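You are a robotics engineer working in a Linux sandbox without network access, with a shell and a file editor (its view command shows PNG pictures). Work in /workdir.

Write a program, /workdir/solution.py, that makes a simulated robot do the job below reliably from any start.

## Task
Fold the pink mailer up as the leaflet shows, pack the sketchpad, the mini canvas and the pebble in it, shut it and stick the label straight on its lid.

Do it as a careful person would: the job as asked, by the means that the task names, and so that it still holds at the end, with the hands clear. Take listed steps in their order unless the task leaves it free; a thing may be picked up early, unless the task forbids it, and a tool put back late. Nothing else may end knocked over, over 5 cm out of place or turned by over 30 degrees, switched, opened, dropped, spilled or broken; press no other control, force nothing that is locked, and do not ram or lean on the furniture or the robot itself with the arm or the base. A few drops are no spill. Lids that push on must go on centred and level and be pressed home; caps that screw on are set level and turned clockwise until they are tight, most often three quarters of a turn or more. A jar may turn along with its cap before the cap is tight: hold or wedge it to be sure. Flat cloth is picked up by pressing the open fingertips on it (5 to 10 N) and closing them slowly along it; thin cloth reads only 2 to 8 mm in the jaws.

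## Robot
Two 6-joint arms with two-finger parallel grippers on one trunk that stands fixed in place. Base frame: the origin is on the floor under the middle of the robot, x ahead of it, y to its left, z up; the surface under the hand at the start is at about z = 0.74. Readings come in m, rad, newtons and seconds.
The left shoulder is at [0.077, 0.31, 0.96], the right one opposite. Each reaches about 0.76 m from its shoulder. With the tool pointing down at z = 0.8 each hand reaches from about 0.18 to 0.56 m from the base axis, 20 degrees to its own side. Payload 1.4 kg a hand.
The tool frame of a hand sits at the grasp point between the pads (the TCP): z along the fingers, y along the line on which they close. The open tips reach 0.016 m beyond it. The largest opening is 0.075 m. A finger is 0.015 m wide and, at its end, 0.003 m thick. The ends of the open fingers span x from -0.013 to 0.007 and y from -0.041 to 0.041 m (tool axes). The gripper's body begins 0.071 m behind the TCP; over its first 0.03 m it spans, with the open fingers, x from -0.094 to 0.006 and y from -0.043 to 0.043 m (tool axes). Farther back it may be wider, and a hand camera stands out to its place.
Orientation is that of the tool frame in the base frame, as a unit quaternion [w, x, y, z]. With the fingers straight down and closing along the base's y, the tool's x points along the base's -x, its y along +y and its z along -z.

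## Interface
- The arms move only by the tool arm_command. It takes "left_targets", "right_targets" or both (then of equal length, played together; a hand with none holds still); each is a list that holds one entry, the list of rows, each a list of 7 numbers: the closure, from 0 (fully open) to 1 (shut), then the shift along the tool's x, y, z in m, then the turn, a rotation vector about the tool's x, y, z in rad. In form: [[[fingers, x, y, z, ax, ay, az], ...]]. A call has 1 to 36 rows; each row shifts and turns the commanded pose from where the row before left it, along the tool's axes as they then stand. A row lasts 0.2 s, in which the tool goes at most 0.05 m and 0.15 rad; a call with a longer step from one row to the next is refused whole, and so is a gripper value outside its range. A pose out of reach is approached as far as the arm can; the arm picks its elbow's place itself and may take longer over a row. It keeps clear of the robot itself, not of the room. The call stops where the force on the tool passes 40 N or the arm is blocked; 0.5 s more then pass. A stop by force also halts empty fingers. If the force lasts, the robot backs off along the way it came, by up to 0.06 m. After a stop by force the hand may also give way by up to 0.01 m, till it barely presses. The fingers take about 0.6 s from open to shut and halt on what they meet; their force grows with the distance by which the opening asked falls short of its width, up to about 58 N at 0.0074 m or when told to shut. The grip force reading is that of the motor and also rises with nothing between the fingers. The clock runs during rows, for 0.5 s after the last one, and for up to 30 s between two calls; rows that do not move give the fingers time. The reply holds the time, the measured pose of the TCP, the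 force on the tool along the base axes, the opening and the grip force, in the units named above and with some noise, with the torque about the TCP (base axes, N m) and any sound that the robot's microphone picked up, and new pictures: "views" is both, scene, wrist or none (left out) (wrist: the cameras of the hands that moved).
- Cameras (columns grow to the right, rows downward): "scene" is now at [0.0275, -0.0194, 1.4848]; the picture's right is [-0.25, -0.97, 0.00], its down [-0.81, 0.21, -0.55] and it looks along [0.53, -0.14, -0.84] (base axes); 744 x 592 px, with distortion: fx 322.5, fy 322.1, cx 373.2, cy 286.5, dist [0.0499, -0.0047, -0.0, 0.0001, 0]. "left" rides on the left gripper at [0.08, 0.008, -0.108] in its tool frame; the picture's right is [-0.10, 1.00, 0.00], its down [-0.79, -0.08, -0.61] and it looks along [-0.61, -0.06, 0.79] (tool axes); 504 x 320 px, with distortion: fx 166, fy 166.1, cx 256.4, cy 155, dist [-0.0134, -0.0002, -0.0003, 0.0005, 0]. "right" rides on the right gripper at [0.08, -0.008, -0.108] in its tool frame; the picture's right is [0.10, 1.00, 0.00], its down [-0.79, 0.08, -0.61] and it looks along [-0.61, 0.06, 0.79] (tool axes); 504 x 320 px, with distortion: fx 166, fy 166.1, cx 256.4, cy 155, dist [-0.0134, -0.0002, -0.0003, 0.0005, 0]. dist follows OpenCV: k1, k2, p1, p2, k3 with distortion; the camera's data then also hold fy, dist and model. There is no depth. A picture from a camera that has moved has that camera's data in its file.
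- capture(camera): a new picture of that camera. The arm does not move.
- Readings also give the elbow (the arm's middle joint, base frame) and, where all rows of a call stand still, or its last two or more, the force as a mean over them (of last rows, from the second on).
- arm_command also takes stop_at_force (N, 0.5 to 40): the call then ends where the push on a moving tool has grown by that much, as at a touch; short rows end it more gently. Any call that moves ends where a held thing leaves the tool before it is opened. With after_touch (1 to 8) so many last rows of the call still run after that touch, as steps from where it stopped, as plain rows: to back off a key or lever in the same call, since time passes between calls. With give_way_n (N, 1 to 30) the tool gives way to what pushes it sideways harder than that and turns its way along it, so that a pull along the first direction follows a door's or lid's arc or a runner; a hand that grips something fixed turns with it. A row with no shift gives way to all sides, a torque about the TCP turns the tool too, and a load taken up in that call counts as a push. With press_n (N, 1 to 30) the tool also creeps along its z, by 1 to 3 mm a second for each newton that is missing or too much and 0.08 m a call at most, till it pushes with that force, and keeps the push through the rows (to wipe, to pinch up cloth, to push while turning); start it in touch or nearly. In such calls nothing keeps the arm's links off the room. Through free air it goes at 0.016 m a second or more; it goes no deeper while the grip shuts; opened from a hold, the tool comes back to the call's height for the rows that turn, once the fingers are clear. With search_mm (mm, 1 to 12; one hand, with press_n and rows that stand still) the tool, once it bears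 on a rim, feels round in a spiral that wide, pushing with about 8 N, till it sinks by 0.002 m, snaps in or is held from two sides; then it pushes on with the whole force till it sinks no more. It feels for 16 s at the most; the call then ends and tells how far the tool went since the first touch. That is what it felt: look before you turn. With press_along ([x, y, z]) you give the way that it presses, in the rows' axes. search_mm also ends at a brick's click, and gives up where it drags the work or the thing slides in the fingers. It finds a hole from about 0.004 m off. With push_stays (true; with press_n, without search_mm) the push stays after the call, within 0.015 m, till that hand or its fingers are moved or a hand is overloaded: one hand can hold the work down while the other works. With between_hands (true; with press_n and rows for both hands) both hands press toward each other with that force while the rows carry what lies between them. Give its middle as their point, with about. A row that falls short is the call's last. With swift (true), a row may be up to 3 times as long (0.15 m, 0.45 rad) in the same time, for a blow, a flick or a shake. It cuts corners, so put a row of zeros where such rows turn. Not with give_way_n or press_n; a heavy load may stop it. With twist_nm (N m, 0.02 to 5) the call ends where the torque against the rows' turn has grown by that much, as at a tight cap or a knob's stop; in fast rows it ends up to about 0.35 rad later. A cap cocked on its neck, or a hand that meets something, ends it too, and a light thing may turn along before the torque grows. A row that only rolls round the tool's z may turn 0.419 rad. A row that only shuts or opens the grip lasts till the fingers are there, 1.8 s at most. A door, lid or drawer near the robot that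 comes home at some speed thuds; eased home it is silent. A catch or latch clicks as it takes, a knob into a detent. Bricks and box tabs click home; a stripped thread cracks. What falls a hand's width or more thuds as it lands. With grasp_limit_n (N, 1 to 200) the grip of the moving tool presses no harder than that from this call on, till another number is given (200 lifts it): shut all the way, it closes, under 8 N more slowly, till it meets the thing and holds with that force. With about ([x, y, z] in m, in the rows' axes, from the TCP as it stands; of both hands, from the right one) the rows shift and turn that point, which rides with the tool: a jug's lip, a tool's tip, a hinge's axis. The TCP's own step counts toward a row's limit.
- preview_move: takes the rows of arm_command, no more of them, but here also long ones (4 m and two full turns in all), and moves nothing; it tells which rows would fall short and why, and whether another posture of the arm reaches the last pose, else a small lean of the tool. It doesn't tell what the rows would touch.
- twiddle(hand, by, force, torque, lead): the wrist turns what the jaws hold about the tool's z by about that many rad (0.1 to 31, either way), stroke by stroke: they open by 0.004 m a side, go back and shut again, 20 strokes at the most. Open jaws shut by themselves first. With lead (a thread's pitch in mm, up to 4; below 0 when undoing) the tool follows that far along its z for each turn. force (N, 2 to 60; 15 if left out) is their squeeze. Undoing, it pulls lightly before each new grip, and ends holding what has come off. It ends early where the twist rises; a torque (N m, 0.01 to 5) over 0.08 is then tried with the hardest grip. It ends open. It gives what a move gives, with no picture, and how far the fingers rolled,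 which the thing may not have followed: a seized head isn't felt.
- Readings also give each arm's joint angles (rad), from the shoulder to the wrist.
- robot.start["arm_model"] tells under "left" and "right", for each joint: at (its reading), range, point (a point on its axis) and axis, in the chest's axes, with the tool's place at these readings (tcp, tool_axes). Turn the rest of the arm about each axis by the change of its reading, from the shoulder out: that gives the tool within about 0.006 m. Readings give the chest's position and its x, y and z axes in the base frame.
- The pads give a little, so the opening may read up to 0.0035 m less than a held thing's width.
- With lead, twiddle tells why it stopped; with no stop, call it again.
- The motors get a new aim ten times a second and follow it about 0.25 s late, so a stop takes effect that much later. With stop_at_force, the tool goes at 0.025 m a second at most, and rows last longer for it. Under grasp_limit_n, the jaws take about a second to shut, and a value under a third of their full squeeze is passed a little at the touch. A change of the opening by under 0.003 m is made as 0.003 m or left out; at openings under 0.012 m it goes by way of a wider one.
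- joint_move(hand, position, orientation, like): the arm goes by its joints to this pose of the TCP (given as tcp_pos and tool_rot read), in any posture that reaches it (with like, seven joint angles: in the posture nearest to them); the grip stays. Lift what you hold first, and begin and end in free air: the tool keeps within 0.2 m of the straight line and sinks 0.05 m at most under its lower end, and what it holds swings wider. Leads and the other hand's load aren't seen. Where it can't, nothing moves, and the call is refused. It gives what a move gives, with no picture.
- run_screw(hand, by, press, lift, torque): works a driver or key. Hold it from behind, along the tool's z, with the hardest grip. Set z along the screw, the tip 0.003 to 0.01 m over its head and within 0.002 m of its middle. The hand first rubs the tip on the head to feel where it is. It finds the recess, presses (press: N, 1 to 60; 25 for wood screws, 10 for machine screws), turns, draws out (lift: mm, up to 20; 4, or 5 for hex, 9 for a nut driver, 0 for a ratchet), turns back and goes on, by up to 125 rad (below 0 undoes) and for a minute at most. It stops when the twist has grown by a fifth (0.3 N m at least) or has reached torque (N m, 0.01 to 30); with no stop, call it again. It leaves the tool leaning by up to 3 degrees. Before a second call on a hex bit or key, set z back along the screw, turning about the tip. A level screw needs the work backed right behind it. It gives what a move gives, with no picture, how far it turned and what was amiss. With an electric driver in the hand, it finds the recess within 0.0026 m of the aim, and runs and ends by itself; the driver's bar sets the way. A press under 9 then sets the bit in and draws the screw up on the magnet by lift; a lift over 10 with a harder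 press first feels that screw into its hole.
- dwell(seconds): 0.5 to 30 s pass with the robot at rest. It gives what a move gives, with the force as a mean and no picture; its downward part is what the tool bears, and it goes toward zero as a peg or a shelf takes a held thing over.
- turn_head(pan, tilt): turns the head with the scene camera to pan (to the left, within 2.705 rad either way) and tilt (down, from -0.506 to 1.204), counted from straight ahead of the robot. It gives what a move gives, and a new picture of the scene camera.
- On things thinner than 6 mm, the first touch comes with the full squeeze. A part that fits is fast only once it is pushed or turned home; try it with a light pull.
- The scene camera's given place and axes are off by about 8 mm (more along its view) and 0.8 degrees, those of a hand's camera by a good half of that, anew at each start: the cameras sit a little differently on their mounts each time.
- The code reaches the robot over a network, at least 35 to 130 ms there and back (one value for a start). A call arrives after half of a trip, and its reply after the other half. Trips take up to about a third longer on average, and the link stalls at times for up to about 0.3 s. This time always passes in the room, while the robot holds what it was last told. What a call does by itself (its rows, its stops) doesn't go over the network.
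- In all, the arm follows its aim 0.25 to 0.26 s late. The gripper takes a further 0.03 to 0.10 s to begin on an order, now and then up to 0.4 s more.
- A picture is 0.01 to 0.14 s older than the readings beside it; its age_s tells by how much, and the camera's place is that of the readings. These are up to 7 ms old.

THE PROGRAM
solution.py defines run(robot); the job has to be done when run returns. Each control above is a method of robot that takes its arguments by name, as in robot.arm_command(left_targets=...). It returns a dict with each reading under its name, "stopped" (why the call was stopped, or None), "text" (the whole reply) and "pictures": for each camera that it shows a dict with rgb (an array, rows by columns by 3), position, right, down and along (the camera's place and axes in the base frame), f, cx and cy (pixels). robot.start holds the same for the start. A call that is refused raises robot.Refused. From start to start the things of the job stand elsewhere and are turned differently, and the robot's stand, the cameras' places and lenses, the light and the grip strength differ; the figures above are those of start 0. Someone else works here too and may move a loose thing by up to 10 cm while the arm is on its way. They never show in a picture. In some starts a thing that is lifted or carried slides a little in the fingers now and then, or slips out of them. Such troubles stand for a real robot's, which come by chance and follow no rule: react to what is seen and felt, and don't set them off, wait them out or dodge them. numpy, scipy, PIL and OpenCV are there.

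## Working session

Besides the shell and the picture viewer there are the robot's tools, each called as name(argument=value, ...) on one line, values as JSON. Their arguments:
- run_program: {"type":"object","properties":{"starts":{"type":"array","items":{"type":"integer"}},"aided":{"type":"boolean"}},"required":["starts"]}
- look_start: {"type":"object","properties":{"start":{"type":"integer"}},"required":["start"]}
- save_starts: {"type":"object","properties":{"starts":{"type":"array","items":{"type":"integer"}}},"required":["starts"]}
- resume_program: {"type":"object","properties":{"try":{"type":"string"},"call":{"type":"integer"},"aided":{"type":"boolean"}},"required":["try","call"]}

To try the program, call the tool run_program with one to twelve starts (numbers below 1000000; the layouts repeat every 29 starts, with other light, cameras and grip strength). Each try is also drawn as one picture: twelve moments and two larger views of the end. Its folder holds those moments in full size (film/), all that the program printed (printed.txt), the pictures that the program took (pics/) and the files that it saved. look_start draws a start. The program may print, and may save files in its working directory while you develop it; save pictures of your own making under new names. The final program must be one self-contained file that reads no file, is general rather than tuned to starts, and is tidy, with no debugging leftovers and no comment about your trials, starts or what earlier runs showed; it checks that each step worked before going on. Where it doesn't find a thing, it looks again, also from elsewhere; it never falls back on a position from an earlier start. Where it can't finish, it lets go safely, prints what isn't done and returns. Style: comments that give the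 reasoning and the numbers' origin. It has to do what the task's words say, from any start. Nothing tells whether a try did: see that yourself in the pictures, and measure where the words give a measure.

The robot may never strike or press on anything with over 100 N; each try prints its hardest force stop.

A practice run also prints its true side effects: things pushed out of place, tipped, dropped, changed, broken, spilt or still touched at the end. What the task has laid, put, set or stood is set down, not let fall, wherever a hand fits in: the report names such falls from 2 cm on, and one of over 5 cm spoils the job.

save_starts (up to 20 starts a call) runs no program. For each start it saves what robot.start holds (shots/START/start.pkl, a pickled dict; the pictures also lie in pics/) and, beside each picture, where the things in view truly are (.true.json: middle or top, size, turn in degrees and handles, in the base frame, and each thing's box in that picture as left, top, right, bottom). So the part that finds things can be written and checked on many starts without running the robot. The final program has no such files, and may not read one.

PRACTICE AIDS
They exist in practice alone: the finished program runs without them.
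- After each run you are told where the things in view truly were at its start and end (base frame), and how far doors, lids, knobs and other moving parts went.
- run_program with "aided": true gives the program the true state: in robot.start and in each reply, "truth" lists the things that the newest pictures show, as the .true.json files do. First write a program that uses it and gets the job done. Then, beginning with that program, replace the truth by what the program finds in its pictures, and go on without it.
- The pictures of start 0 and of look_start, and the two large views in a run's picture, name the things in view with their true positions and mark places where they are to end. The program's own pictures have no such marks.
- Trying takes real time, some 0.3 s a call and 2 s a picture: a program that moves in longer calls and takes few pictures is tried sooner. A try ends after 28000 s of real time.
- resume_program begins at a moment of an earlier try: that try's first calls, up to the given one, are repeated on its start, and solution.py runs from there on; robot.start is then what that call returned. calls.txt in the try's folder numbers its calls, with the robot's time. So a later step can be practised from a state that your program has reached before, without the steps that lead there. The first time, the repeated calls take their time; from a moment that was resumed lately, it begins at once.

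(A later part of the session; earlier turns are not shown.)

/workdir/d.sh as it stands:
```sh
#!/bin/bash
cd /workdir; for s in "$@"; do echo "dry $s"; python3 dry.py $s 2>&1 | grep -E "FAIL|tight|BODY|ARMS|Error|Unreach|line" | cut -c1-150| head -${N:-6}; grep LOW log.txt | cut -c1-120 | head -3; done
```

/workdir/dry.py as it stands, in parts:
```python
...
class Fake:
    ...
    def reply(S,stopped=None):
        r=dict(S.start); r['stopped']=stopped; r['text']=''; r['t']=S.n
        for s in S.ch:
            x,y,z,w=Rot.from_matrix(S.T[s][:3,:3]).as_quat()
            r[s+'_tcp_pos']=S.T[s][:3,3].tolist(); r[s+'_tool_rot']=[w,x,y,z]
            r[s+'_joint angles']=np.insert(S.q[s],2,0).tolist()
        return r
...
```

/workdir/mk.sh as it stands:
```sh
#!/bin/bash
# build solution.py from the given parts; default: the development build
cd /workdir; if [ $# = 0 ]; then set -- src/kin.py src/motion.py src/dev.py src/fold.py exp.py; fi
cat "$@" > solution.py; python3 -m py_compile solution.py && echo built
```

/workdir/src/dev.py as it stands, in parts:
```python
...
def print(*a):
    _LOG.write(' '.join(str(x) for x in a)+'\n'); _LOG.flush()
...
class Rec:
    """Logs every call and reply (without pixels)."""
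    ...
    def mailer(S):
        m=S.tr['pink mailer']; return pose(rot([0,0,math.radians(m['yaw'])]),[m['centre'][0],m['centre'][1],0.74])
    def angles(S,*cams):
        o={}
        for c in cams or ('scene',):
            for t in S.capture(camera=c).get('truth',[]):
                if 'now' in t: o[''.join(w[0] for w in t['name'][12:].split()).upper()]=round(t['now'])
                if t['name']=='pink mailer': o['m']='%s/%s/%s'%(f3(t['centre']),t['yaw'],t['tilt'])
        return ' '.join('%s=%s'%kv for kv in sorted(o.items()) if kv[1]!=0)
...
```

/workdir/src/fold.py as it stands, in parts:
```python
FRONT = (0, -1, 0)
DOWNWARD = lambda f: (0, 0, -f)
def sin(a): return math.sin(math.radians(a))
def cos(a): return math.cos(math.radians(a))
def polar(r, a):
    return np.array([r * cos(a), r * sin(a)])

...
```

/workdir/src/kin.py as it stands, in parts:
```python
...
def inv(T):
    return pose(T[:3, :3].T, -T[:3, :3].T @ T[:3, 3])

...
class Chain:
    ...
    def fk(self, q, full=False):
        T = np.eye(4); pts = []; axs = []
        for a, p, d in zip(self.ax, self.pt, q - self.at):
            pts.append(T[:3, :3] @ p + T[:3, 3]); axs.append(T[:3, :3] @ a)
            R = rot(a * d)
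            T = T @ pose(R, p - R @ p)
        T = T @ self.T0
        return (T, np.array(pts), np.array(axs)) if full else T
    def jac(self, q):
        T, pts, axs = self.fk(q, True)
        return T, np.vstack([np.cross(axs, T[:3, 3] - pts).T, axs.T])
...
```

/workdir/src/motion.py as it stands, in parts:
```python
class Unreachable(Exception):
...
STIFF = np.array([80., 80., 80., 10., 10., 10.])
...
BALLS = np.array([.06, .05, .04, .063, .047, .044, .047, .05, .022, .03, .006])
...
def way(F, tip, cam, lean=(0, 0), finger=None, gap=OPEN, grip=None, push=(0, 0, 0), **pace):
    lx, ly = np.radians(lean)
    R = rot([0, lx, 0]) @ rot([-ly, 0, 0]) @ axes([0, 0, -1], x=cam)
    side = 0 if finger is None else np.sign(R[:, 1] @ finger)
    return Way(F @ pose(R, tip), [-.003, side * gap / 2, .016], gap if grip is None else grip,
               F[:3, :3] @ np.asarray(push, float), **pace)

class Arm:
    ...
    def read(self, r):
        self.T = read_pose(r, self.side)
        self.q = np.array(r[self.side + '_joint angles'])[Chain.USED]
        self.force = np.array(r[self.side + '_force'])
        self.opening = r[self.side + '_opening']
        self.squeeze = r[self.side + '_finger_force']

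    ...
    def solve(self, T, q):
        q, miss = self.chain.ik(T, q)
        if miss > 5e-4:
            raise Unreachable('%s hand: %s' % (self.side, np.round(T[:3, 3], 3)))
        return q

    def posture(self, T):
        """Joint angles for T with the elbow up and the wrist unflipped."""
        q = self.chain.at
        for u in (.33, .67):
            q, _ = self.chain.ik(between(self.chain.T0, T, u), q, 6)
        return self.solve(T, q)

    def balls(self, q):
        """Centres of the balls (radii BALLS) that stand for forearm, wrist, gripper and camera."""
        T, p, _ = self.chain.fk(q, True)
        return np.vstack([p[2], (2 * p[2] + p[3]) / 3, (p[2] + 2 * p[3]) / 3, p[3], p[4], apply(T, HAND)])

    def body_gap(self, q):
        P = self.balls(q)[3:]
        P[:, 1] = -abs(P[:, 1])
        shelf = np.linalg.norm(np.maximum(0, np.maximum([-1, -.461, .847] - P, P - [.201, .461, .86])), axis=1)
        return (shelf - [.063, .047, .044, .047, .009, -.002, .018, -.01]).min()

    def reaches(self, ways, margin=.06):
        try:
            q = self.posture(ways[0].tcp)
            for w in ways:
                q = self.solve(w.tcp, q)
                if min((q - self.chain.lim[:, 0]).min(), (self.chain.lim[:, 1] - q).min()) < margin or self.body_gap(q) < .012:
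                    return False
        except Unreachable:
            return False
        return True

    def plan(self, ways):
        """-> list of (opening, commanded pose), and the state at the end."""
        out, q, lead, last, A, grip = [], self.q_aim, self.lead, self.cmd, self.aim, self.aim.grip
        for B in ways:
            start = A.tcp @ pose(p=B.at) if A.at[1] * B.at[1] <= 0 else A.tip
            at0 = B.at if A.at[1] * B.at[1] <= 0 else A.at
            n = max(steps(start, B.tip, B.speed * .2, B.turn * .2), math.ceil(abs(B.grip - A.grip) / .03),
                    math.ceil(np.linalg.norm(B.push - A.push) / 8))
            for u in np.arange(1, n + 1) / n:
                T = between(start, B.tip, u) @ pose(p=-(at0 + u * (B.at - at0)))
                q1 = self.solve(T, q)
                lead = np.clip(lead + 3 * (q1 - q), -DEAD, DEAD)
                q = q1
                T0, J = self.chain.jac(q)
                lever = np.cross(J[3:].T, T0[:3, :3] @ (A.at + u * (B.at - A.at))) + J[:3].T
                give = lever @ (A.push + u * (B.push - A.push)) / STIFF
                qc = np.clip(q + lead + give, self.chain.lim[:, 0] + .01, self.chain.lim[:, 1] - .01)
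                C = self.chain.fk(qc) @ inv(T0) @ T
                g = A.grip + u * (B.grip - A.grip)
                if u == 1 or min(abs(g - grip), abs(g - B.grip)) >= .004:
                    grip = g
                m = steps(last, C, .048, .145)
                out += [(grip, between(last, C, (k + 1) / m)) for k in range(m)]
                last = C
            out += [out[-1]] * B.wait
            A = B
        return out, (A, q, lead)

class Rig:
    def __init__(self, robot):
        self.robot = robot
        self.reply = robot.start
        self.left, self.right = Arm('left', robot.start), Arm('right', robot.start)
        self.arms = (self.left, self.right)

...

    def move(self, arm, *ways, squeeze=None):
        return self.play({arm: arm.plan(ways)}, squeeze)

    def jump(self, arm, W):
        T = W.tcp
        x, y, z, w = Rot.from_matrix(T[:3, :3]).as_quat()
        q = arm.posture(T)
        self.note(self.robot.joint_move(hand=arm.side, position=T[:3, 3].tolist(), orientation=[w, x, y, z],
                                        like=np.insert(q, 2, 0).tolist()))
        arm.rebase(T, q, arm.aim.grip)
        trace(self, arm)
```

run_program(starts=[0,7,13], aided=true)

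```text
start 0: the program ran to its end; ended at 205 s after 91 calls; force stops 0; side effects: none; picture: runs/027_start0/film.png
truly, at the start (base frame, m): pink mailer middle [0.41, -0.205, 0.741], turned -80.0 degrees; sketchpad middle [0.33, 0.119, 0.754], turned 3.0 degrees; pink mailer inside top [0.414, -0.205, 0.743], turned -80.0 degrees; mini canvas middle [0.408, 0.166, 0.754], turned -81.0 degrees; pebble middle [0.415, 0.087, 0.755], turned 95.0 degrees; label middle [0.542, 0.138, 0.821], turned -85.0 degrees; pink mailer left front ear middle [0.302, -0.106, 0.741], turned to -0.0 degrees (shut 90.0, open 0.0); pink mailer left outer wall middle [0.389, -0.082, 0.741], turned to -0.0 degrees (shut 90.0, open 0.0); pink mailer front wall middle [0.321, -0.221, 0.741], turned to 0.0 degrees (shut 90.0, open 0.0); pink mailer left wall top middle [0.383, -0.048, 0.741], turned to 0.0 degrees (shut 90.0, open 0.0); pink mailer left inner wall middle [0.377, -0.014, 0.741], turned to 0.0 degrees (shut 90.0, open 0.0); pink mailer left back ear middle [0.478, -0.076, 0.741], turned to 0.0 degrees (shut 90.0, open 0.0); pink mailer back wall middle [0.5, -0.19, 0.741], turned to -0.0 degrees (shut 90.0, open 0.0); pink mailer right front ear middle [0.342, -0.335, 0.741], turned to -0.0 degrees (shut 90.0, open 0.0); pink mailer right outer wall middle [0.432, -0.329, 0.741], turned to -0.0 degrees (shut 90.0, open 0.0); pink mailer left lid wing middle [0.57, -0.071, 0.741], turned to 0.0 degrees (shut 90.0, open 0.0)
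truly, at the end (base frame, m): pink mailer middle [0.413, -0.21, 0.742], turned -83.0 degrees; sketchpad middle [0.33, 0.119, 0.754], turned 3.0 degrees; pink mailer inside top [0.417, -0.209, 0.743], turned -83.0 degrees; mini canvas middle [0.408, 0.166, 0.754], turned -81.0 degrees; pebble middle [0.415, 0.087, 0.755], turned 95.0 degrees; label middle [0.542, 0.138, 0.821], turned -85.0 degrees; pink mailer left inner wall middle [0.39, -0.017, 0.742], turned to 0.1 degrees (shut 90.0, open 0.0); pink mailer left wall top middle [0.394, -0.051, 0.742], turned to -0.1 degrees (shut 90.0, open 0.0); pink mailer left outer wall middle [0.398, -0.086, 0.742], turned to -0.0 degrees (shut 90.0, open 0.0); pink mailer left front ear middle [0.313, -0.125, 0.767], turned to 77.4 degrees (shut 90.0, open 0.0); pink mailer left back ear middle [0.49, -0.107, 0.768], turned to 82.0 degrees (shut 90.0, open 0.0); small grey board middle [0.471, 0.132, 0.743], turned -85.0 degrees; pink mailer left lid wing middle [0.579, -0.085, 0.742], turned to 0.6 degrees (shut 90.0, open 0.0); pink mailer front wall middle [0.323, -0.22, 0.742], turned to 0.0 degrees (shut 90.0, open 0.0); pink mailer back wall middle [0.503, -0.199, 0.742], turned to -0.0 degrees (shut 90.0, open 0.0); label feeder middle [0.582, 0.142, 0.783], turned -85.0 degrees
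truly, parts that move: pink mailer left front ear turns from 90 (shut) to 0 (open) degrees: -0 at the start, -0 to 143.8 on the way, 77.4 at the end; pink mailer left outer wall turns from 90 (shut) to 0 (open) degrees: -0 at the start, -0 to 0.5 on the way, -0 at the end; pink mailer front wall turns from 90 (shut) to 0 (open) degrees: 0 at the start, -0.7 to 1 on the way, 0 at the end; pink mailer left wall top turns from 90 (shut) to 0 (open) degrees: 0 at the start, -0.2 to 0.3 on the way, -0.1 at the end; pink mailer left inner wall turns from 90 (shut) to 0 (open) degrees: 0 at the start, -0.1 to 0.3 on the way, 0.1 at the end; pink mailer left back ear turns from 90 (shut) to 0 (open) degrees: 0 at the start, 0 to 147.6 on the way, 82 at the end; pink mailer back wall turns from 90 (shut) to 0 (open) degrees: -0 at the start, -0.2 to 0.1 on the way, -0 at the end; pink mailer right front ear turns from 90 (shut) to 0 (open) degrees: -0 at the start, -0 to 146.3 on the way, 79.3 at the end

start 7: the program ran to its end; ended at 239 s after 104 calls; force stops 0; side effects: none; picture: runs/027_start7/film.png
truly, at the start (base frame, m): pink mailer middle [0.429, -0.146, 0.741], turned -77.0 degrees; sketchpad middle [0.447, 0.382, 0.754], turned -40.0 degrees; pink mailer inside top [0.433, -0.145, 0.743], turned -77.0 degrees; mini canvas middle [0.537, 0.363, 0.754], turned -124.0 degrees; pebble middle [0.487, 0.3, 0.755], turned 52.0 degrees; label middle [0.614, 0.251, 0.821], turned -128.0 degrees; pink mailer left front ear middle [0.316, -0.053, 0.741], turned to -0.0 degrees (shut 90.0, open 0.0); pink mailer left wall top middle [0.394, 0.01, 0.741], turned to 0.0 degrees (shut 90.0, open 0.0); pink mailer left inner wall middle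 [0.386, 0.043, 0.741], turned to 0.0 degrees (shut 90.0, open 0.0); pink mailer left outer wall middle [0.401, -0.024, 0.741], turned to -0.0 degrees (shut 90.0, open 0.0); pink mailer front wall middle [0.341, -0.166, 0.741], turned to 0.0 degrees (shut 90.0, open 0.0); pink mailer left back ear middle [0.49, -0.013, 0.741], turned to 0.0 degrees (shut 90.0, open 0.0); pink mailer back wall middle [0.518, -0.126, 0.741], turned to -0.0 degrees (shut 90.0, open 0.0); pink mailer right front ear middle [0.368, -0.279, 0.741], turned to -0.0 degrees (shut 90.0, open 0.0); pink mailer left lid wing middle [0.581, -0.003, 0.741], turned to 0.0 degrees (shut 90.0, open 0.0); pink mailer right outer wall middle [0.457, -0.268, 0.741], turned to -0.0 degrees (shut 90.0, open 0.0)
truly, at the end (base frame, m): pink mailer middle [0.428, -0.142, 0.742], turned -70.0 degrees; sketchpad middle [0.447, 0.382, 0.754], turned -40.0 degrees; pink mailer inside top [0.432, -0.141, 0.743], turned -70.0 degrees; mini canvas middle [0.537, 0.363, 0.754], turned -124.0 degrees; pebble middle [0.487, 0.3, 0.755], turned 52.0 degrees; label middle [0.614, 0.251, 0.821], turned -128.0 degrees; pink mailer left inner wall middle [0.362, 0.039, 0.752], turned to 19.7 degrees (shut 90.0, open 0.0); pink mailer left wall top middle [0.373, 0.008, 0.742], turned to -0.3 degrees (shut 90.0, open 0.0); pink mailer left outer wall middle [0.385, -0.025, 0.742], turned to 0.0 degrees (shut 90.0, open 0.0); pink mailer left front ear middle [0.312, -0.083, 0.767], turned to 77.6 degrees (shut 90.0, open 0.0); pink mailer left back ear middle [0.479, -0.023, 0.767], turned to 79.6 degrees (shut 90.0, open 0.0); pink mailer left lid wing middle [0.561, 0.019, 0.742], turned to 0.2 degrees (shut 90.0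, open 0.0); pink mailer front wall middle [0.343, -0.173, 0.742], turned to 0.0 degrees (shut 90.0, open 0.0); pink mailer back wall middle [0.513, -0.111, 0.742], turned to -0.0 degrees (shut 90.0, open 0.0); pink mailer lid middle [0.597, -0.08, 0.742], turned to 0.0 degrees (shut 90.0, open 0.0); pink mailer right front ear middle [0.377, -0.262, 0.767], turned to 78.5 degrees (shut 90.0, open 0.0)
truly, parts that move: pink mailer left front ear turns from 90 (shut) to 0 (open) degrees: -0 at the start, -0 to 144.2 on the way, 77.6 at the end; pink mailer left wall top turns from 90 (shut) to 0 (open) degrees: 0 at the start, -0.3 to 0.9 on the way, -0.3 at the end; pink mailer left inner wall turns from 90 (shut) to 0 (open) degrees: 0 at the start, -0.1 to 47.8 on the way, 19.7 at the end; pink mailer left outer wall turns from 90 (shut) to 0 (open) degrees: -0 at the start, -0.2 to 0.8 on the way, 0 at the end; pink mailer front wall turns from 90 (shut) to 0 (open) degrees: 0 at the start, -0.8 to 0.5 on the way, 0 at the end; pink mailer left back ear turns from 90 (shut) to 0 (open) degrees: 0 at the start, 0 to 146.8 on the way, 79.6 at the end; pink mailer back wall turns from 90 (shut) to 0 (open) degrees: -0 at the start, -0.2 to 3.3 on the way, -0 at the end; pink mailer right front ear turns from 90 (shut) to 0 (open) degrees: -0 at the start, -0 to 144.6 on the way, 78.5 at the end

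start 13: the program ran to its end; ended at 235 s after 99 calls; force stops 0; side effects: none; picture: runs/027_start13/film.png
truly, at the start (base frame, m): pink mailer middle [0.394, -0.259, 0.741], turned -72.0 degrees; sketchpad middle [0.404, 0.048, 0.754], turned -7.0 degrees; pink mailer inside top [0.398, -0.258, 0.743], turned -72.0 degrees; mini canvas middle [0.489, 0.082, 0.754], turned -91.0 degrees; pebble middle [0.482, 0.002, 0.755], turned 85.0 degrees; label middle [0.616, 0.031, 0.821], turned -95.0 degrees; pink mailer front wall middle [0.309, -0.287, 0.741], turned to 0.0 degrees (shut 90.0, open 0.0); pink mailer left front ear middle [0.273, -0.177, 0.741], turned to -0.0 degrees (shut 90.0, open 0.0); pink mailer right front ear middle [0.346, -0.398, 0.741], turned to -0.0 degrees (shut 90.0, open 0.0); pink mailer left outer wall middle [0.355, -0.141, 0.741], turned to -0.0 degrees (shut 90.0, open 0.0); pink mailer right outer wall middle [0.433, -0.378, 0.741], turned to -0.0 degrees (shut 90.0, open 0.0); pink mailer back wall middle [0.48, -0.231, 0.741], turned to -0.0 degrees (shut 90.0, open 0.0); pink mailer left wall top middle [0.344, -0.107, 0.741], turned to 0.0 degrees (shut 90.0, open 0.0); pink mailer right wall top middle [0.444, -0.411, 0.741], turned to 0.0 degrees (shut 90.0, open 0.0); pink mailer left back ear middle [0.443, -0.121, 0.741], turned to 0.0 degrees (shut 90.0, open 0.0); pink mailer right back ear middle [0.515, -0.342, 0.741], turned to 0.0 degrees (shut 90.0, open 0.0)
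truly, at the end (base frame, m): pink mailer middle [0.404, -0.252, 0.742], turned -59.0 degrees; sketchpad middle [0.404, 0.049, 0.754], turned -7.0 degrees; pink mailer inside top [0.407, -0.25, 0.743], turned -59.0 degrees; mini canvas middle [0.489, 0.083, 0.754], turned -91.0 degrees; pebble middle [0.482, 0.003, 0.755], turned 85.0 degrees; label middle [0.616, 0.032, 0.821], turned -95.0 degrees; pink mailer left inner wall middle [0.305, -0.086, 0.75], turned to 16.4 degrees (shut 90.0, open 0.0); pink mailer left wall top middle [0.322, -0.114, 0.742], turned to -0.5 degrees (shut 90.0, open 0.0); pink mailer left outer wall middle [0.34, -0.144, 0.742], turned to -0.0 degrees (shut 90.0, open 0.0); pink mailer left front ear middle [0.278, -0.214, 0.767], turned to 74.5 degrees (shut 90.0, open 0.0); pink mailer left back ear middle [0.432, -0.125, 0.768], turned to 80.3 degrees (shut 90.0, open 0.0); pink mailer left lid wing middle [0.505, -0.069, 0.745], turned to 3.1 degrees (shut 90.0, open 0.0); pink mailer front wall middle [0.326, -0.298, 0.742], turned to 0.5 degrees (shut 90.0, open 0.0); pink mailer back wall middle [0.482, -0.205, 0.742], turned to 0.1 degrees (shut 90.0, open 0.0); pink mailer lid middle [0.558, -0.16, 0.744], turned to 2.1 degrees (shut 90.0, open 0.0); small grey board middle [0.545, 0.038, 0.743], turned -95.0 degrees
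truly, parts that move: pink mailer front wall turns from 90 (shut) to 0 (open) degrees: 0 at the start, -4.4 to 1.2 on the way, 0.5 at the end; pink mailer left front ear turns from 90 (shut) to 0 (open) degrees: -0 at the start, -0 to 147.8 on the way, 74.5 at the end; pink mailer right front ear turns from 90 (shut) to 0 (open) degrees: -0 at the start, -0 to 135.2 on the way, 70.6 at the end; pink mailer left outer wall turns from 90 (shut) to 0 (open) degrees: -0 at the start, -0.6 to 1.7 on the way, -0 at the end; pink mailer right outer wall turns from 90 (shut) to 0 (open) degrees: -0 at the start, -0.6 to 0.5 on the way, 0 at the end; pink mailer back wall turns from 90 (shut) to 0 (open) degrees: -0 at the start, -1.1 to 1.1 on the way, 0.1 at the end; pink mailer left wall top turns from 90 (shut) to 0 (open) degrees: 0 at the start, -0.5 to 8.5 on the way, -0.5 at the end; pink mailer right wall top turns from 90 (shut) to 0 (open) degrees: 0 at the start, -2 to 0 on the way, -0.7 at the end
```

```bash
cd /workdir; for r in runs/027*; do echo $r; cut -c1-130 $r/log.txt | grep -v '^ \.'; done
```

```text
runs/027_start0
straddle right 0
stroke RFE=28 m=[410 -207 742]/-80.0/0
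EAR False RFE=81 m=[413 -200 742]/-80.0/0
straddle right 0
stroke RBE=25 RFE=81 m=[414 -203 742]/-80.0/0
EAR True RBE=74 RFE=80 RLW=1 m=[414 -193 741]/-81.0/0
straddle right 0
INNER RBE=74 RFE=80 RIW=18 RLW=1 m=[413 -190 742]/-81.0/0
straddle right -5
stroke LBE=26 LLW=1 m=[413 -191 742]/-81.0/0
EAR False LBE=82 LLW=1 RBE=73 m=[410 -189 742]/-83.0/0
straddle right 0
stroke LBE=82 LFE=28 LLW=1 RFE=80 m=[411 -192 742]/-82.0/0
EAR True LBE=81 LFE=78 RBE=72 RFE=79 m=[411 -199 741]/-84.0/0
straddle right 0
INNER LBE=82 LFE=77 LLW=1 m=[413 -210 742]/-83.0/0
real 457.9135868549347 204.9
runs/027_start13
straddle right 0
stroke RFE=5 m=[395 -255 742]/-73.0/0
EAR False RFE=72 m=[391 -250 742]/-70.0/0
straddle right 0
stroke RBE=1 RFE=72 m=[389 -248 742]/-68.0/0
EAR False RBE=69 RFE=72 m=[390 -251 742]/-67.0/0
straddle right 0
INNER RBE=62 RFE=71 RIW=4 RWT=-1 m=[390 -248 742]/-65.0/0
straddle right -5
stroke LBE=27 LLW=1 m=[383 -243 742]/-67.0/0
EAR False LBE=81 RBE=62 m=[390 -255 742]/-63.0/0
straddle right 5
stroke LBE=81 LFE=30 LLW=1 LOW=1 RFE=71 m=[390 -253 742]/-63.0/0
EAR True LBE=81 LFE=75 LLW=2 LOW=1 LWT=1 RFE=71 m=[393 -253 742]/-60.0/0
straddle right 0
INNER L=2 LBE=80 LFE=74 LIW=16 LLW=3 m=[404 -252 742]/-59.0/0
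real 534.8062932491302 235.3
runs/027_start7
straddle right 0
stroke RFE=27 m=[429 -147 742]/-77.0/0
EAR False RFE=80 m=[426 -133 742]/-75.0/0
straddle right -10
stroke RBE=26 RFE=80 m=[427 -137 742]/-75.0/0
EAR False RBE=80 RFE=80 m=[425 -140 742]/-73.0/0
straddle right 0
INNER RBE=80 RFE=80 RIW=18 m=[425 -139 742]/-73.0/0
straddle right -10
stroke LBE=27 RBE=80 m=[425 -139 742]/-73.0/0
EAR False LBE=80 RBE=79 m=[425 -138 742]/-72.0/0
straddle right 0
stroke LBE=79 LFE=27 RFE=79 m=[427 -139 742]/-71.0/0
EAR False LBE=79 LFE=78 RBE=78 RFE=78 m=[426 -139 742]/-70.0/0
straddle right 0
INNER LBE=80 LFE=78 LIW=20 RFE=78 m=[428 -142 742]/-70.0/0
real 498.9037389755249 238.5
```

```bash
cd /workdir; cut -c1-100 runs/027_start13/log.txt | sed -n '2,40p'; echo; cut -c1-100 runs/027_start0/log.txt | tail -10
```

```text
 .1 r [130 -86 81] e [2 2 3] [0 -1 -0] F [0 0 -0] g75.0/0  
 .2 r [115 -89 1] e [-1 -1 1] [-0 -0 -0] F [-3 0 18] g74.7/0  
 .3 r [102 -90 2] e [2 0 -0] [0 -1 0] F [1 1 19] g56.6/10  
 .4 r [86 -89 2] e [2 0 -1] [-0 -1 0] F [0 0 19] g56.6/9  
 .5 r [81 -88 -12] e [-7 2 -18] [1 4 -1] F [3 0 7] g17.3/0  
 .6 r [87 -89 11] e [1 0 -0] [-0 -0 -0] F [-0 -1 0] g75.0/0  
stroke RFE=5 m=[395 -255 742]/-73.0/0
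 .8 r [87 -89 2] e [2 1 -1] [0 -1 0] F [1 -1 13] g54.3/6  
 .9 r [92 -85 4] e [3 4 -2] [1 0 0] F [6 -0 13] g48.8/8  
 .10 r [87 -89 10] e [1 -0 -1] [0 -0 -0] F [-1 -0 0] g75.0/0  
 .11 r [108 -87 4] e [22 1 1] [1 -5 0] F [5 -2 16] g53.0/8  
 .12 r [89 -83 2] e [0 5 -3] [2 1 -1] F [1 -1 14] g46.0/7  
 .13 r [86 -88 11] e [0 0 0] [0 0 -0] F [0 -1 0] g75.0/0  
 .14 r [104 -88 3] e [18 1 0] [0 -4 1] F [4 -2 15] g47.1/0  
 .15 r [77 -88 -12] e [-12 2 -18] [1 6 -1] F [4 -3 16] g5.9/18  
 .16 r [86 -89 11] e [-0 1 -0] [-0 -0 -0] F [0 -0 0] g75.0/0  
 .17 r [103 -88 3] e [17 1 -0] [0 -4 1] F [2 -1 18] g46.9/0  
 .18 r [76 -88 -12] e [-12 3 -18] [1 6 -0] F [4 -2 14] g6.1/11  
 .19 r [86 -88 10] e [-1 1 -1] [-0 -0 0] F [-0 -2 1] g75.0/0  
 .20 r [87 -89 -0] e [-3 2 -5] [1 4 -0] F [10 -3 26] g2.7/57  
 .21 r [85 -91 80] e [1 0 2] [0 -0 -0] F [-0 0 -1] g50.3/0  
EAR False RFE=72 m=[391 -250 742]/-70.0/0
straddle right 0
 .23 r [127 89 82] e [-1 1 4] [1 0 1] F [-0 -2 -0] g50.3/0  
 .24 r [117 88 1] e [1 -0 0] [-0 -1 1] F [-2 1 18] g74.7/0  
 .25 r [103 87 1] e [3 1 -1] [0 -1 1] F [0 2 18] g56.0/7  
 .26 r [87 87 2] e [3 0 -1] [0 -1 0] F [1 0 20] g56.0/8  
 .27 r [80 90 -15] e [-4 4 -21] [2 3 -1] F [3 -1 10] g8.7/0  
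 .28 r [86 86 12] e [-1 -0 1] [0 -0 -0] F [-0 -2 2] g74.7/0  
stroke RBE=1 RFE=72 m=[389 -248 742]/-68.0/0
 .30 r [86 85 1] e [-0 -1 -2] [0 0 -0] F [1 -0 20] g58.3/7  
 .31 r [83 88 -8] e [-7 2 -13] [1 3 0] F [-0 -0 13] g30.0/0  
 .32 r [88 86 12] e [0 0 1] [0 0 0] F [-1 -3 0] g74.9/0  
 .33 r [108 84 3] e [21 -0 -0] [1 -3 -0] F [5 -1 21] g56.2/10  
 .34 r [90 89 2] e [-0 3 -4] [1 1 0] F [0 -1 16] g50.5/9  
 .35 r [88 85 12] e [0 -0 1] [0 0 0] F [-0 -1 -1] g74.5/0  
 .36 r [106 83 3] e [19 -2 -0] [0 -3 -0] F [4 -2 18] g52.6/11  
 .37 r [89 87 3] e [-2 1 -2] [1 1 -0] F [-0 -2 16] g45.4/9  
 .38 r [88 85 14] e [-0 -1 3] [0 0 0] F [-1 -2 0] g75.0/0  

straddle right 0
 .84 r [-198 2 81] e [2 2 3] [0 0 -0] F [2 -2 1] g50.1/0  
 .85 r [-192 -2 5] e [1 -2 4] [-1 0 0] F [2 1 19] g74.4/0  
 .86 r [-186 -2 3] e [-6 -2 1] [-1 2 -0] F [2 -1 19] g60.6/0  
 .87 r [-173 -1 1] e [-11 -1 -2] [-1 4 0] F [1 -2 18] g39.9/2  
 .88 r [-160 -1 -9] e [4 -0 -14] [1 -3 1] F [-2 -1 12] g0.0/36  
 .89 r [-164 2 12] e [1 0 1] [-0 0 -0] F [1 -1 -0] g74.7/0  
 .90 r [-165 2 77] e [0 -0 -1] [0 -0 0] F [1 0 0] g74.7/0  
INNER LBE=82 LFE=77 LLW=1 m=[413 -210 742]/-83.0/0
real 457.9135868549347 204.9
```

```bash
cd /workdir; cut -c1-100 runs/027_start7/log.txt | sed -n '3,23p'; echo; cut -c1-100 runs/027_start0/log.txt | sed -n '26,45p'
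```

```text
 .2 r [116 -91 1] e [-0 -3 1] [-1 -0 0] F [-3 -0 19] g74.7/0  
 .3 r [107 -90 -0] e [5 -2 -2] [-0 -2 0] F [1 1 19] g55.1/4  
 .4 r [90 -90 0] e [6 -3 -3] [-0 -2 0] F [1 0 20] g52.6/9  
 .5 r [89 -86 5] e [4 1 -0] [-0 -1 0] F [4 -1 15] g50.0/11  
 .6 r [80 -86 12] e [0 2 1] [0 0 -0] F [-1 -0 0] g74.7/0  
stroke RFE=27 m=[429 -147 742]/-77.0/0
 .8 r [81 -88 0] e [2 -0 -3] [-0 -0 -0] F [1 1 19] g59.1/9  
 .9 r [78 -84 -5] e [-6 4 -11] [2 2 -1] F [1 1 15] g30.8/0  
 .10 r [81 -87 12] e [0 1 1] [0 0 0] F [-0 -0 -1] g75.0/0  
 .11 r [96 -89 2] e [15 -1 -1] [0 -3 0] F [5 1 18] g43.5/0  
 .12 r [71 -86 -10] e [-12 2 -15] [2 4 -1] F [-2 -1 13] g2.7/13  
 .13 r [80 -86 12] e [-0 2 1] [0 0 -0] F [1 -1 2] g74.5/0  
 .14 r [95 -88 2] e [15 0 -1] [0 -3 0] F [3 0 16] g43.1/0  
 .15 r [71 -86 -9] e [-11 3 -15] [2 3 -1] F [-1 -0 12] g2.7/13  
 .16 r [78 -87 12] e [-1 2 1] [-0 0 -0] F [-0 -1 1] g74.5/0  
 .17 r [95 -88 2] e [16 0 -1] [0 -3 0] F [3 0 17] g46.7/0  
 .18 r [69 -86 -10] e [-11 3 -16] [2 3 -1] F [-1 -1 13] g2.3/56  
 .19 r [76 -86 12] e [-0 2 1] [-0 0 -0] F [-0 -1 0] g75.0/0  
 .20 r [85 -87 2] e [-13 3 -3] [0 6 -2] F [6 -3 22] g2.7/56  
 .21 r [86 -90 78] e [-2 2 0] [-0 1 -0] F [1 1 -0] g49.8/0  
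EAR False RFE=80 m=[426 -133 742]/-75.0/0

 .24 r [119 87 -2] e [2 -1 -2] [-0 -1 0] F [-4 -1 17] g74.7/0  
 .25 r [104 88 -2] e [5 -0 -4] [0 -1 1] F [-0 1 18] g55.5/5  
 .26 r [90 87 -1] e [6 -0 -4] [0 -2 0] F [1 1 18] g51.6/11  
 .27 r [86 86 2] e [2 -2 -4] [0 0 -1] F [2 -3 15] g50.7/6  
 .28 r [79 88 12] e [1 1 1] [0 0 -0] F [-1 -3 -1] g74.7/0  
stroke RBE=25 RFE=81 m=[414 -203 742]/-80.0/0
 .30 r [76 88 -1] e [1 0 -4] [0 -0 -0] F [2 2 18] g46.2/1  
 .31 r [67 86 -15] e [-11 -2 -21] [1 4 -1] F [0 -1 13] g2.1/57  
 .32 r [75 88 11] e [0 0 0] [0 0 -0] F [-0 -3 -1] g74.7/0  
 .33 r [76 87 -1] e [2 0 -4] [0 -0 -0] F [2 0 18] g16.2/8  
 .34 r [82 87 -1] e [-9 -0 -6] [-0 8 -2] F [4 -4 19] g2.7/58  
 .35 r [84 87 77] e [1 -1 -1] [-0 0 -0] F [0 0 -1] g50.1/0  
EAR True RBE=74 RFE=80 RLW=1 m=[414 -193 741]/-81.0/0
straddle right 0
 .37 r [200 -0 74] e [-1 -0 -4] [-0 0 -0] F [1 2 -0] g50.1/0  
 .38 r [192 -1 -1] e [-0 -1 -1] [-0 -1 0] F [-2 0 16] g74.4/0  
 .39 r [182 -0 -1] e [5 -0 -3] [-0 -2 0] F [-0 1 18] g60.9/1  
 .40 r [164 -0 -1] e [6 -0 -4] [0 -2 1] F [1 -0 18] g57.3/12  
 .41 r [162 -1 3] e [3 -1 -2] [0 -0 -1] F [3 -1 14] g57.0/11  
 .42 r [158 1 12] e [1 1 1] [0 0 -0] F [-0 -1 1] g75.0/0  
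```

```bash
cd /workdir
tail -3 runs/027_start7/calls.txt | cut -c1-200
cat >> src/fold.py <<'E'

def hold_base(G, A, M, s, x=.0, lean=(15, 0), press=16):
    W = lambda z, **k: way(M, [s * x, 0, .004 + z], FRONT, (s * lean[0], lean[1]), gap=0, **k)
    G.jump(A, W(.10))
    G.move(A, W(.015), W(0, speed=.04), W(0, push=DOWNWARD(press)))
    return lambda: G.move(A, W(.005), W(.10))

def hook_flap(G, A, M, s, top=108, pitch=0):
    def W(u, z, lean, **k):
        return way(M, [s * (.0931 + u), 0, z], FRONT, (s * lean, pitch), (s, 0, 0), .035, **k)
    G.jump(A, W(.15, .07, 40))
    path = [W(.15, .015, 40), W(.145, .008, 40, speed=.05), W(.11, .008, 40, speed=.06)]
    for a in np.linspace(12, top, 9):
        u, z = polar(.108, a)
        path.append(W(u, z + .0015, 40 - a / 8, push=2 * np.array([-s * sin(a), 0, cos(a)]), speed=.1))
    G.move(A, *path)
    return lambda: G.move(A, W(.02, .115, 25, speed=.1), W(.06, .15, 25))

def on_wall(t, w, y, z):
    """(Y, Z) of an ear's point, y from its wall and z up it, with that wall (t: -1 front, 1 back) raised by w."""
    return t * (.059 + z * cos(w) - y * sin(w)), .0015 + z * sin(w) + y * cos(w)

def raise_wall(G, A, M, s, t, pitch=(-20, 10), top=92):
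    def W(w, up=0, gap=0, **k):
        Y, Z = on_wall(t, w, .035, .035)
        return way(M, [s * .092, Y, Z + up], FRONT, (0, pitch[0] + (pitch[1] - pitch[0]) * w / 90), gap=gap, **k)
    G.jump(A, W(0, .05))
    G.move(A, W(0, .04, .04), W(0, 0, .04, speed=.08), W(0, wait=1), squeeze=25)
    G.move(A, *[W(w, push=3 * np.array([0, -t * sin(w + 45), cos(w + 45)]), speed=.06) for w in np.linspace(10, top, 7)])
    return W
E
cat > exp.py <<'E'
def park(G,A):
    s=1 if A is G.left else -1
    G.jump(A,way(np.eye(4),[.3,s*.4,.93],(-1,0,0)))
def run(robot):
    robot=Rec(robot); G=Rig(robot); L,R=G.arms; park(G,R); print(robot.angles('scene')); M=robot.mailer()
    let=hold_base(G,R,M,1,.02)
    back=hook_flap(G,L,M,-1); print('hook',robot.angles('left')); back(); print('rest',robot.angles('left'))
    let(); park(G,R); M=robot.mailer()
    let=hold_base(G,L,M,-1,.02,(20,-10))
    back=hook_flap(G,R,M,1); print('hook',robot.angles('right')); back(); print('rest',robot.angles('right'))
    W=raise_wall(G,R,M,1,1,(-10,-30)); print('back',robot.angles('right'))
    G.move(R,W(90,0,.03),W(70,.06,.03),squeeze=200); print('rest',robot.angles('right'))
    let(); park(G,L); park(G,R); print(robot.angles('scene')); M=robot.mailer()
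    let=hold_base(G,R,M,1,.03,(10,-10))
    W=raise_wall(G,L,M,-1,-1,(-10,0)); print('front',robot.angles('left','scene'))
    print('real',time.time()-_T0, G.reply['t'])
E
./mk.sh; N=20 ./d.sh 7
```

```text
102 237.5 s arm_command
103 238.5 s arm_command
104 238.6 s capture
built
dry 7
  File "/workdir/dry.py", line 60, in <module>
  File "<string>", line 371, in run
  File "<string>", line 342, in hook_flap
  File "<string>", line 231, in jump
  File "<string>", line 136, in posture
  File "<string>", line 128, in solve
Unreachable: right hand: [ 0.48  -0.381  0.834]
```

```bash
cd /workdir; python3 - <<'E'
s=open('src/motion.py').read()
a=s.index("    def reaches"); b=s.index("    def plan")
s=s[:a]+'''    def give(self, q, at, push):
        """How far the joints yield (rad) when the tool point at pushes with push."""
        T, J = self.chain.jac(q)
        return (np.cross(J[3:].T, T[:3, :3] @ at) + J[:3].T) @ push / STIFF

    def check(self, w, q, other):
        q = self.solve(w.tcp, q)
        qc = q + self.give(q, w.at, w.push)
        if min((qc - self.chain.lim[:, 0]).min(), (self.chain.lim[:, 1] - qc).min()) < .04:
            raise Unreachable('joint limit')
        if self.body_gap(qc) < .008:
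            raise Unreachable('trunk')
        apart = np.linalg.norm(self.balls(q)[:, None] - other.balls(other.q_aim)[None], axis=2)
        if (apart - BALLS[:, None] - BALLS).min() < .005:
            raise Unreachable('other arm')
        return q

'''+s[b:]
s=s.replace('''                T0, J = self.chain.jac(q)
                lever = np.cross(J[3:].T, T0[:3, :3] @ (A.at + u * (B.at - A.at))) + J[:3].T
                give = lever @ (A.push + u * (B.push - A.push)) / STIFF
''','''                give = self.give(q, A.at + u * (B.at - A.at), A.push + u * (B.push - A.push))
''').replace("inv(T0) @ T","inv(self.chain.fk(q)) @ T")
s=s.replace('''    def move(self, arm, *ways, squeeze=None):
''','''    def other(self, arm):
        return self.left if arm is self.right else self.right

    def feasible(self, step, *args):
        """Goes through a step without moving, and tells whether all its waypoints are within reach."""
        saved = [(a.q_aim, a.opening) for a in self.arms], self.rehearsing
        self.rehearsing = True
        try:
            step(self, *args)
            return True
        except Unreachable as e:
            self.why = str(e)
            return False
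        finally:
            for a, state in zip(self.arms, saved[0]):
                a.q_aim, a.opening = state
            self.rehearsing = saved[1]

    def first(self, step, options):
        """Carries a step out with the first of the argument lists that is within reach."""
        for args in options:
            if self.feasible(step, *args):
                if not self.rehearsing: print(step.__name__, [a.side if isinstance(a, Arm) else a for a in args if not isinstance(a, np.ndarray)])
                return step(self, *args)
        raise Unreachable(step.__name__ + ': ' + self.why)

    def move(self, arm, *ways, squeeze=None):
        if self.rehearsing:
            for w in ways:
                arm.q_aim, arm.opening = arm.check(w, arm.q_aim, self.other(arm)), 2 * abs(w.at[1])
            return
''')
s=s.replace('''        T = W.tcp
        x, y''','''        T = W.tcp
        if self.rehearsing:
            arm.q_aim = arm.check(W, arm.posture(T), self.other(arm))
            return
        x, y''')
s=s.replace("self.reply = robot.start\n","self.reply = robot.start\n        self.rehearsing = False\n")
open('src/motion.py','w').write(s)
s=open('src/fold.py').read()
a=s.index("def hold_base")
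s=s[:a]+'''PITCHES = (0, -8, 8, -16, -24, -32, -40)

def hold_base(G, A, M, x, lean, press=16):
    W = lambda z, **k: way(M, [x, 0, .004 + z], FRONT, lean, gap=0, **k)
    G.jump(A, W(.10))
    G.move(A, W(.015), W(0, speed=.04), W(0, push=DOWNWARD(press)))
    return lambda: G.move(A, W(.005), W(.10))

def hook_flap(G, A, M, s, pitch, top=108):
    def W(u, z, lean, **k):
        return way(M, [s * (.0931 + u), 0, z + .008 * abs(sin(pitch))], FRONT, (s * lean, pitch), (s, 0, 0), .035, **k)
    G.jump(A, W(.15, .06, 40))
    path = [W(.15, .015, 40), W(.145, .008, 40, speed=.05), W(.11, .008, 40, speed=.06)]
    for a in np.linspace(12, top, 9):
        u, z = polar(.108, a)
        path.append(W(u, z + .0015, 40 - a / 8, push=2 * np.array([-s * sin(a), 0, cos(a)]), speed=.1))
    G.move(A, *path)
    G.say('hook', A.side)
    G.move(A, W(.02, .115, 25, speed=.1), W(.06, .13, 30))

def on_wall(t, w, y, z):
    """(Y, Z) of an ear's point, y from its wall and z up it, with that wall (t: -1 front, 1 back) raised by w."""
    return t * (.059 + z * cos(w) - y * sin(w)), .0015 + z * sin(w) + y * cos(w)

def raise_wall(G, A, M, s, t, pitch, top=92):
    def W(w, up=0, gap=0, **k):
        Y, Z = on_wall(t, w, .035, .035)
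        return way(M, [s * .092, Y, Z + up], FRONT, (0, pitch + t * 25 * (.5 - w / 90)), gap=gap, **k)
    G.jump(A, W(0, .05))
    G.move(A, W(0, .04, .04), W(0, 0, .04, speed=.08), W(0, wait=1), squeeze=25)
    G.move(A, *[W(w, push=3 * np.array([0, -t * sin(w + 45), cos(w + 45)]), speed=.06) for w in np.linspace(10, top, 7)])
    return W
'''
open('src/fold.py','w').write(s)
s=open('src/dev.py').read()
s+='''
def _say(G,txt,*cams):
    if not G.rehearsing: print(txt,G.robot.angles(*cams))
Rig.say=_say
def park(G,A):
    s=1 if A is G.left else -1
    G.jump(A,way(np.eye(4),[.3,s*.42,.93],(-1,0,0)))
'''
open('src/dev.py','w').write(s)
E
cat > exp.py <<'E'
def run(robot):
    robot=Rec(robot); G=Rig(robot); L,R=G.arms; park(G,R); print(robot.angles('scene')); M=robot.mailer()
    let=G.first(hold_base,[(R,M,.02,(15,p)) for p in PITCHES])
    G.first(hook_flap,[(L,M,-1,p) for p in PITCHES]); G.say('rest','left')
    let(); park(G,R); M=robot.mailer()
    let=G.first(hold_base,[(L,M,-.02,(-20,p)) for p in PITCHES])
    G.first(hook_flap,[(R,M,1,p) for p in PITCHES]); G.say('rest','right')
    W=G.first(raise_wall,[(R,M,1,1,p) for p in PITCHES]); G.say('back','right')
    G.move(R,W(90,0,.03),W(70,.06,.03),squeeze=200); G.say('rest','right')
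    let(); park(G,L); park(G,R); G.say('','scene'); M=robot.mailer()
    let=G.first(hold_base,[(R,M,.03,(10,p)) for p in PITCHES])
    W=G.first(raise_wall,[(L,M,-1,-1,p) for p in PITCHES]); G.say('front','left','scene')
    print('real',time.time()-_T0, G.reply['t'])
E
./mk.sh; N=20 ./d.sh 7; grep -v '^ \.' log.txt | cut -c1-100
```

```text
built
dry 7
  File "/workdir/dry.py", line 60, in <module>
  File "<string>", line 421, in run
  File "<string>", line 254, in first
Unreachable: raise_wall: trunk
m=[429 -146 741]/-77.0/0
hold_base ['right', 0.02, (15, 0)]
hook_flap ['left', -1, 0]
hook m=[429 -146 741]/-77.0/0
rest m=[429 -146 741]/-77.0/0
hold_base ['left', -0.02, (-20, 0)]
hook_flap ['right', 1, -16]
hook m=[429 -146 741]/-77.0/0
rest m=[429 -146 741]/-77.0/0
raise_wall ['right', 1, 1, -16]
back m=[429 -146 741]/-77.0/0
rest m=[429 -146 741]/-77.0/0
 m=[429 -146 741]/-77.0/0
hold_base ['right', 0.03, (10, 0)]
```

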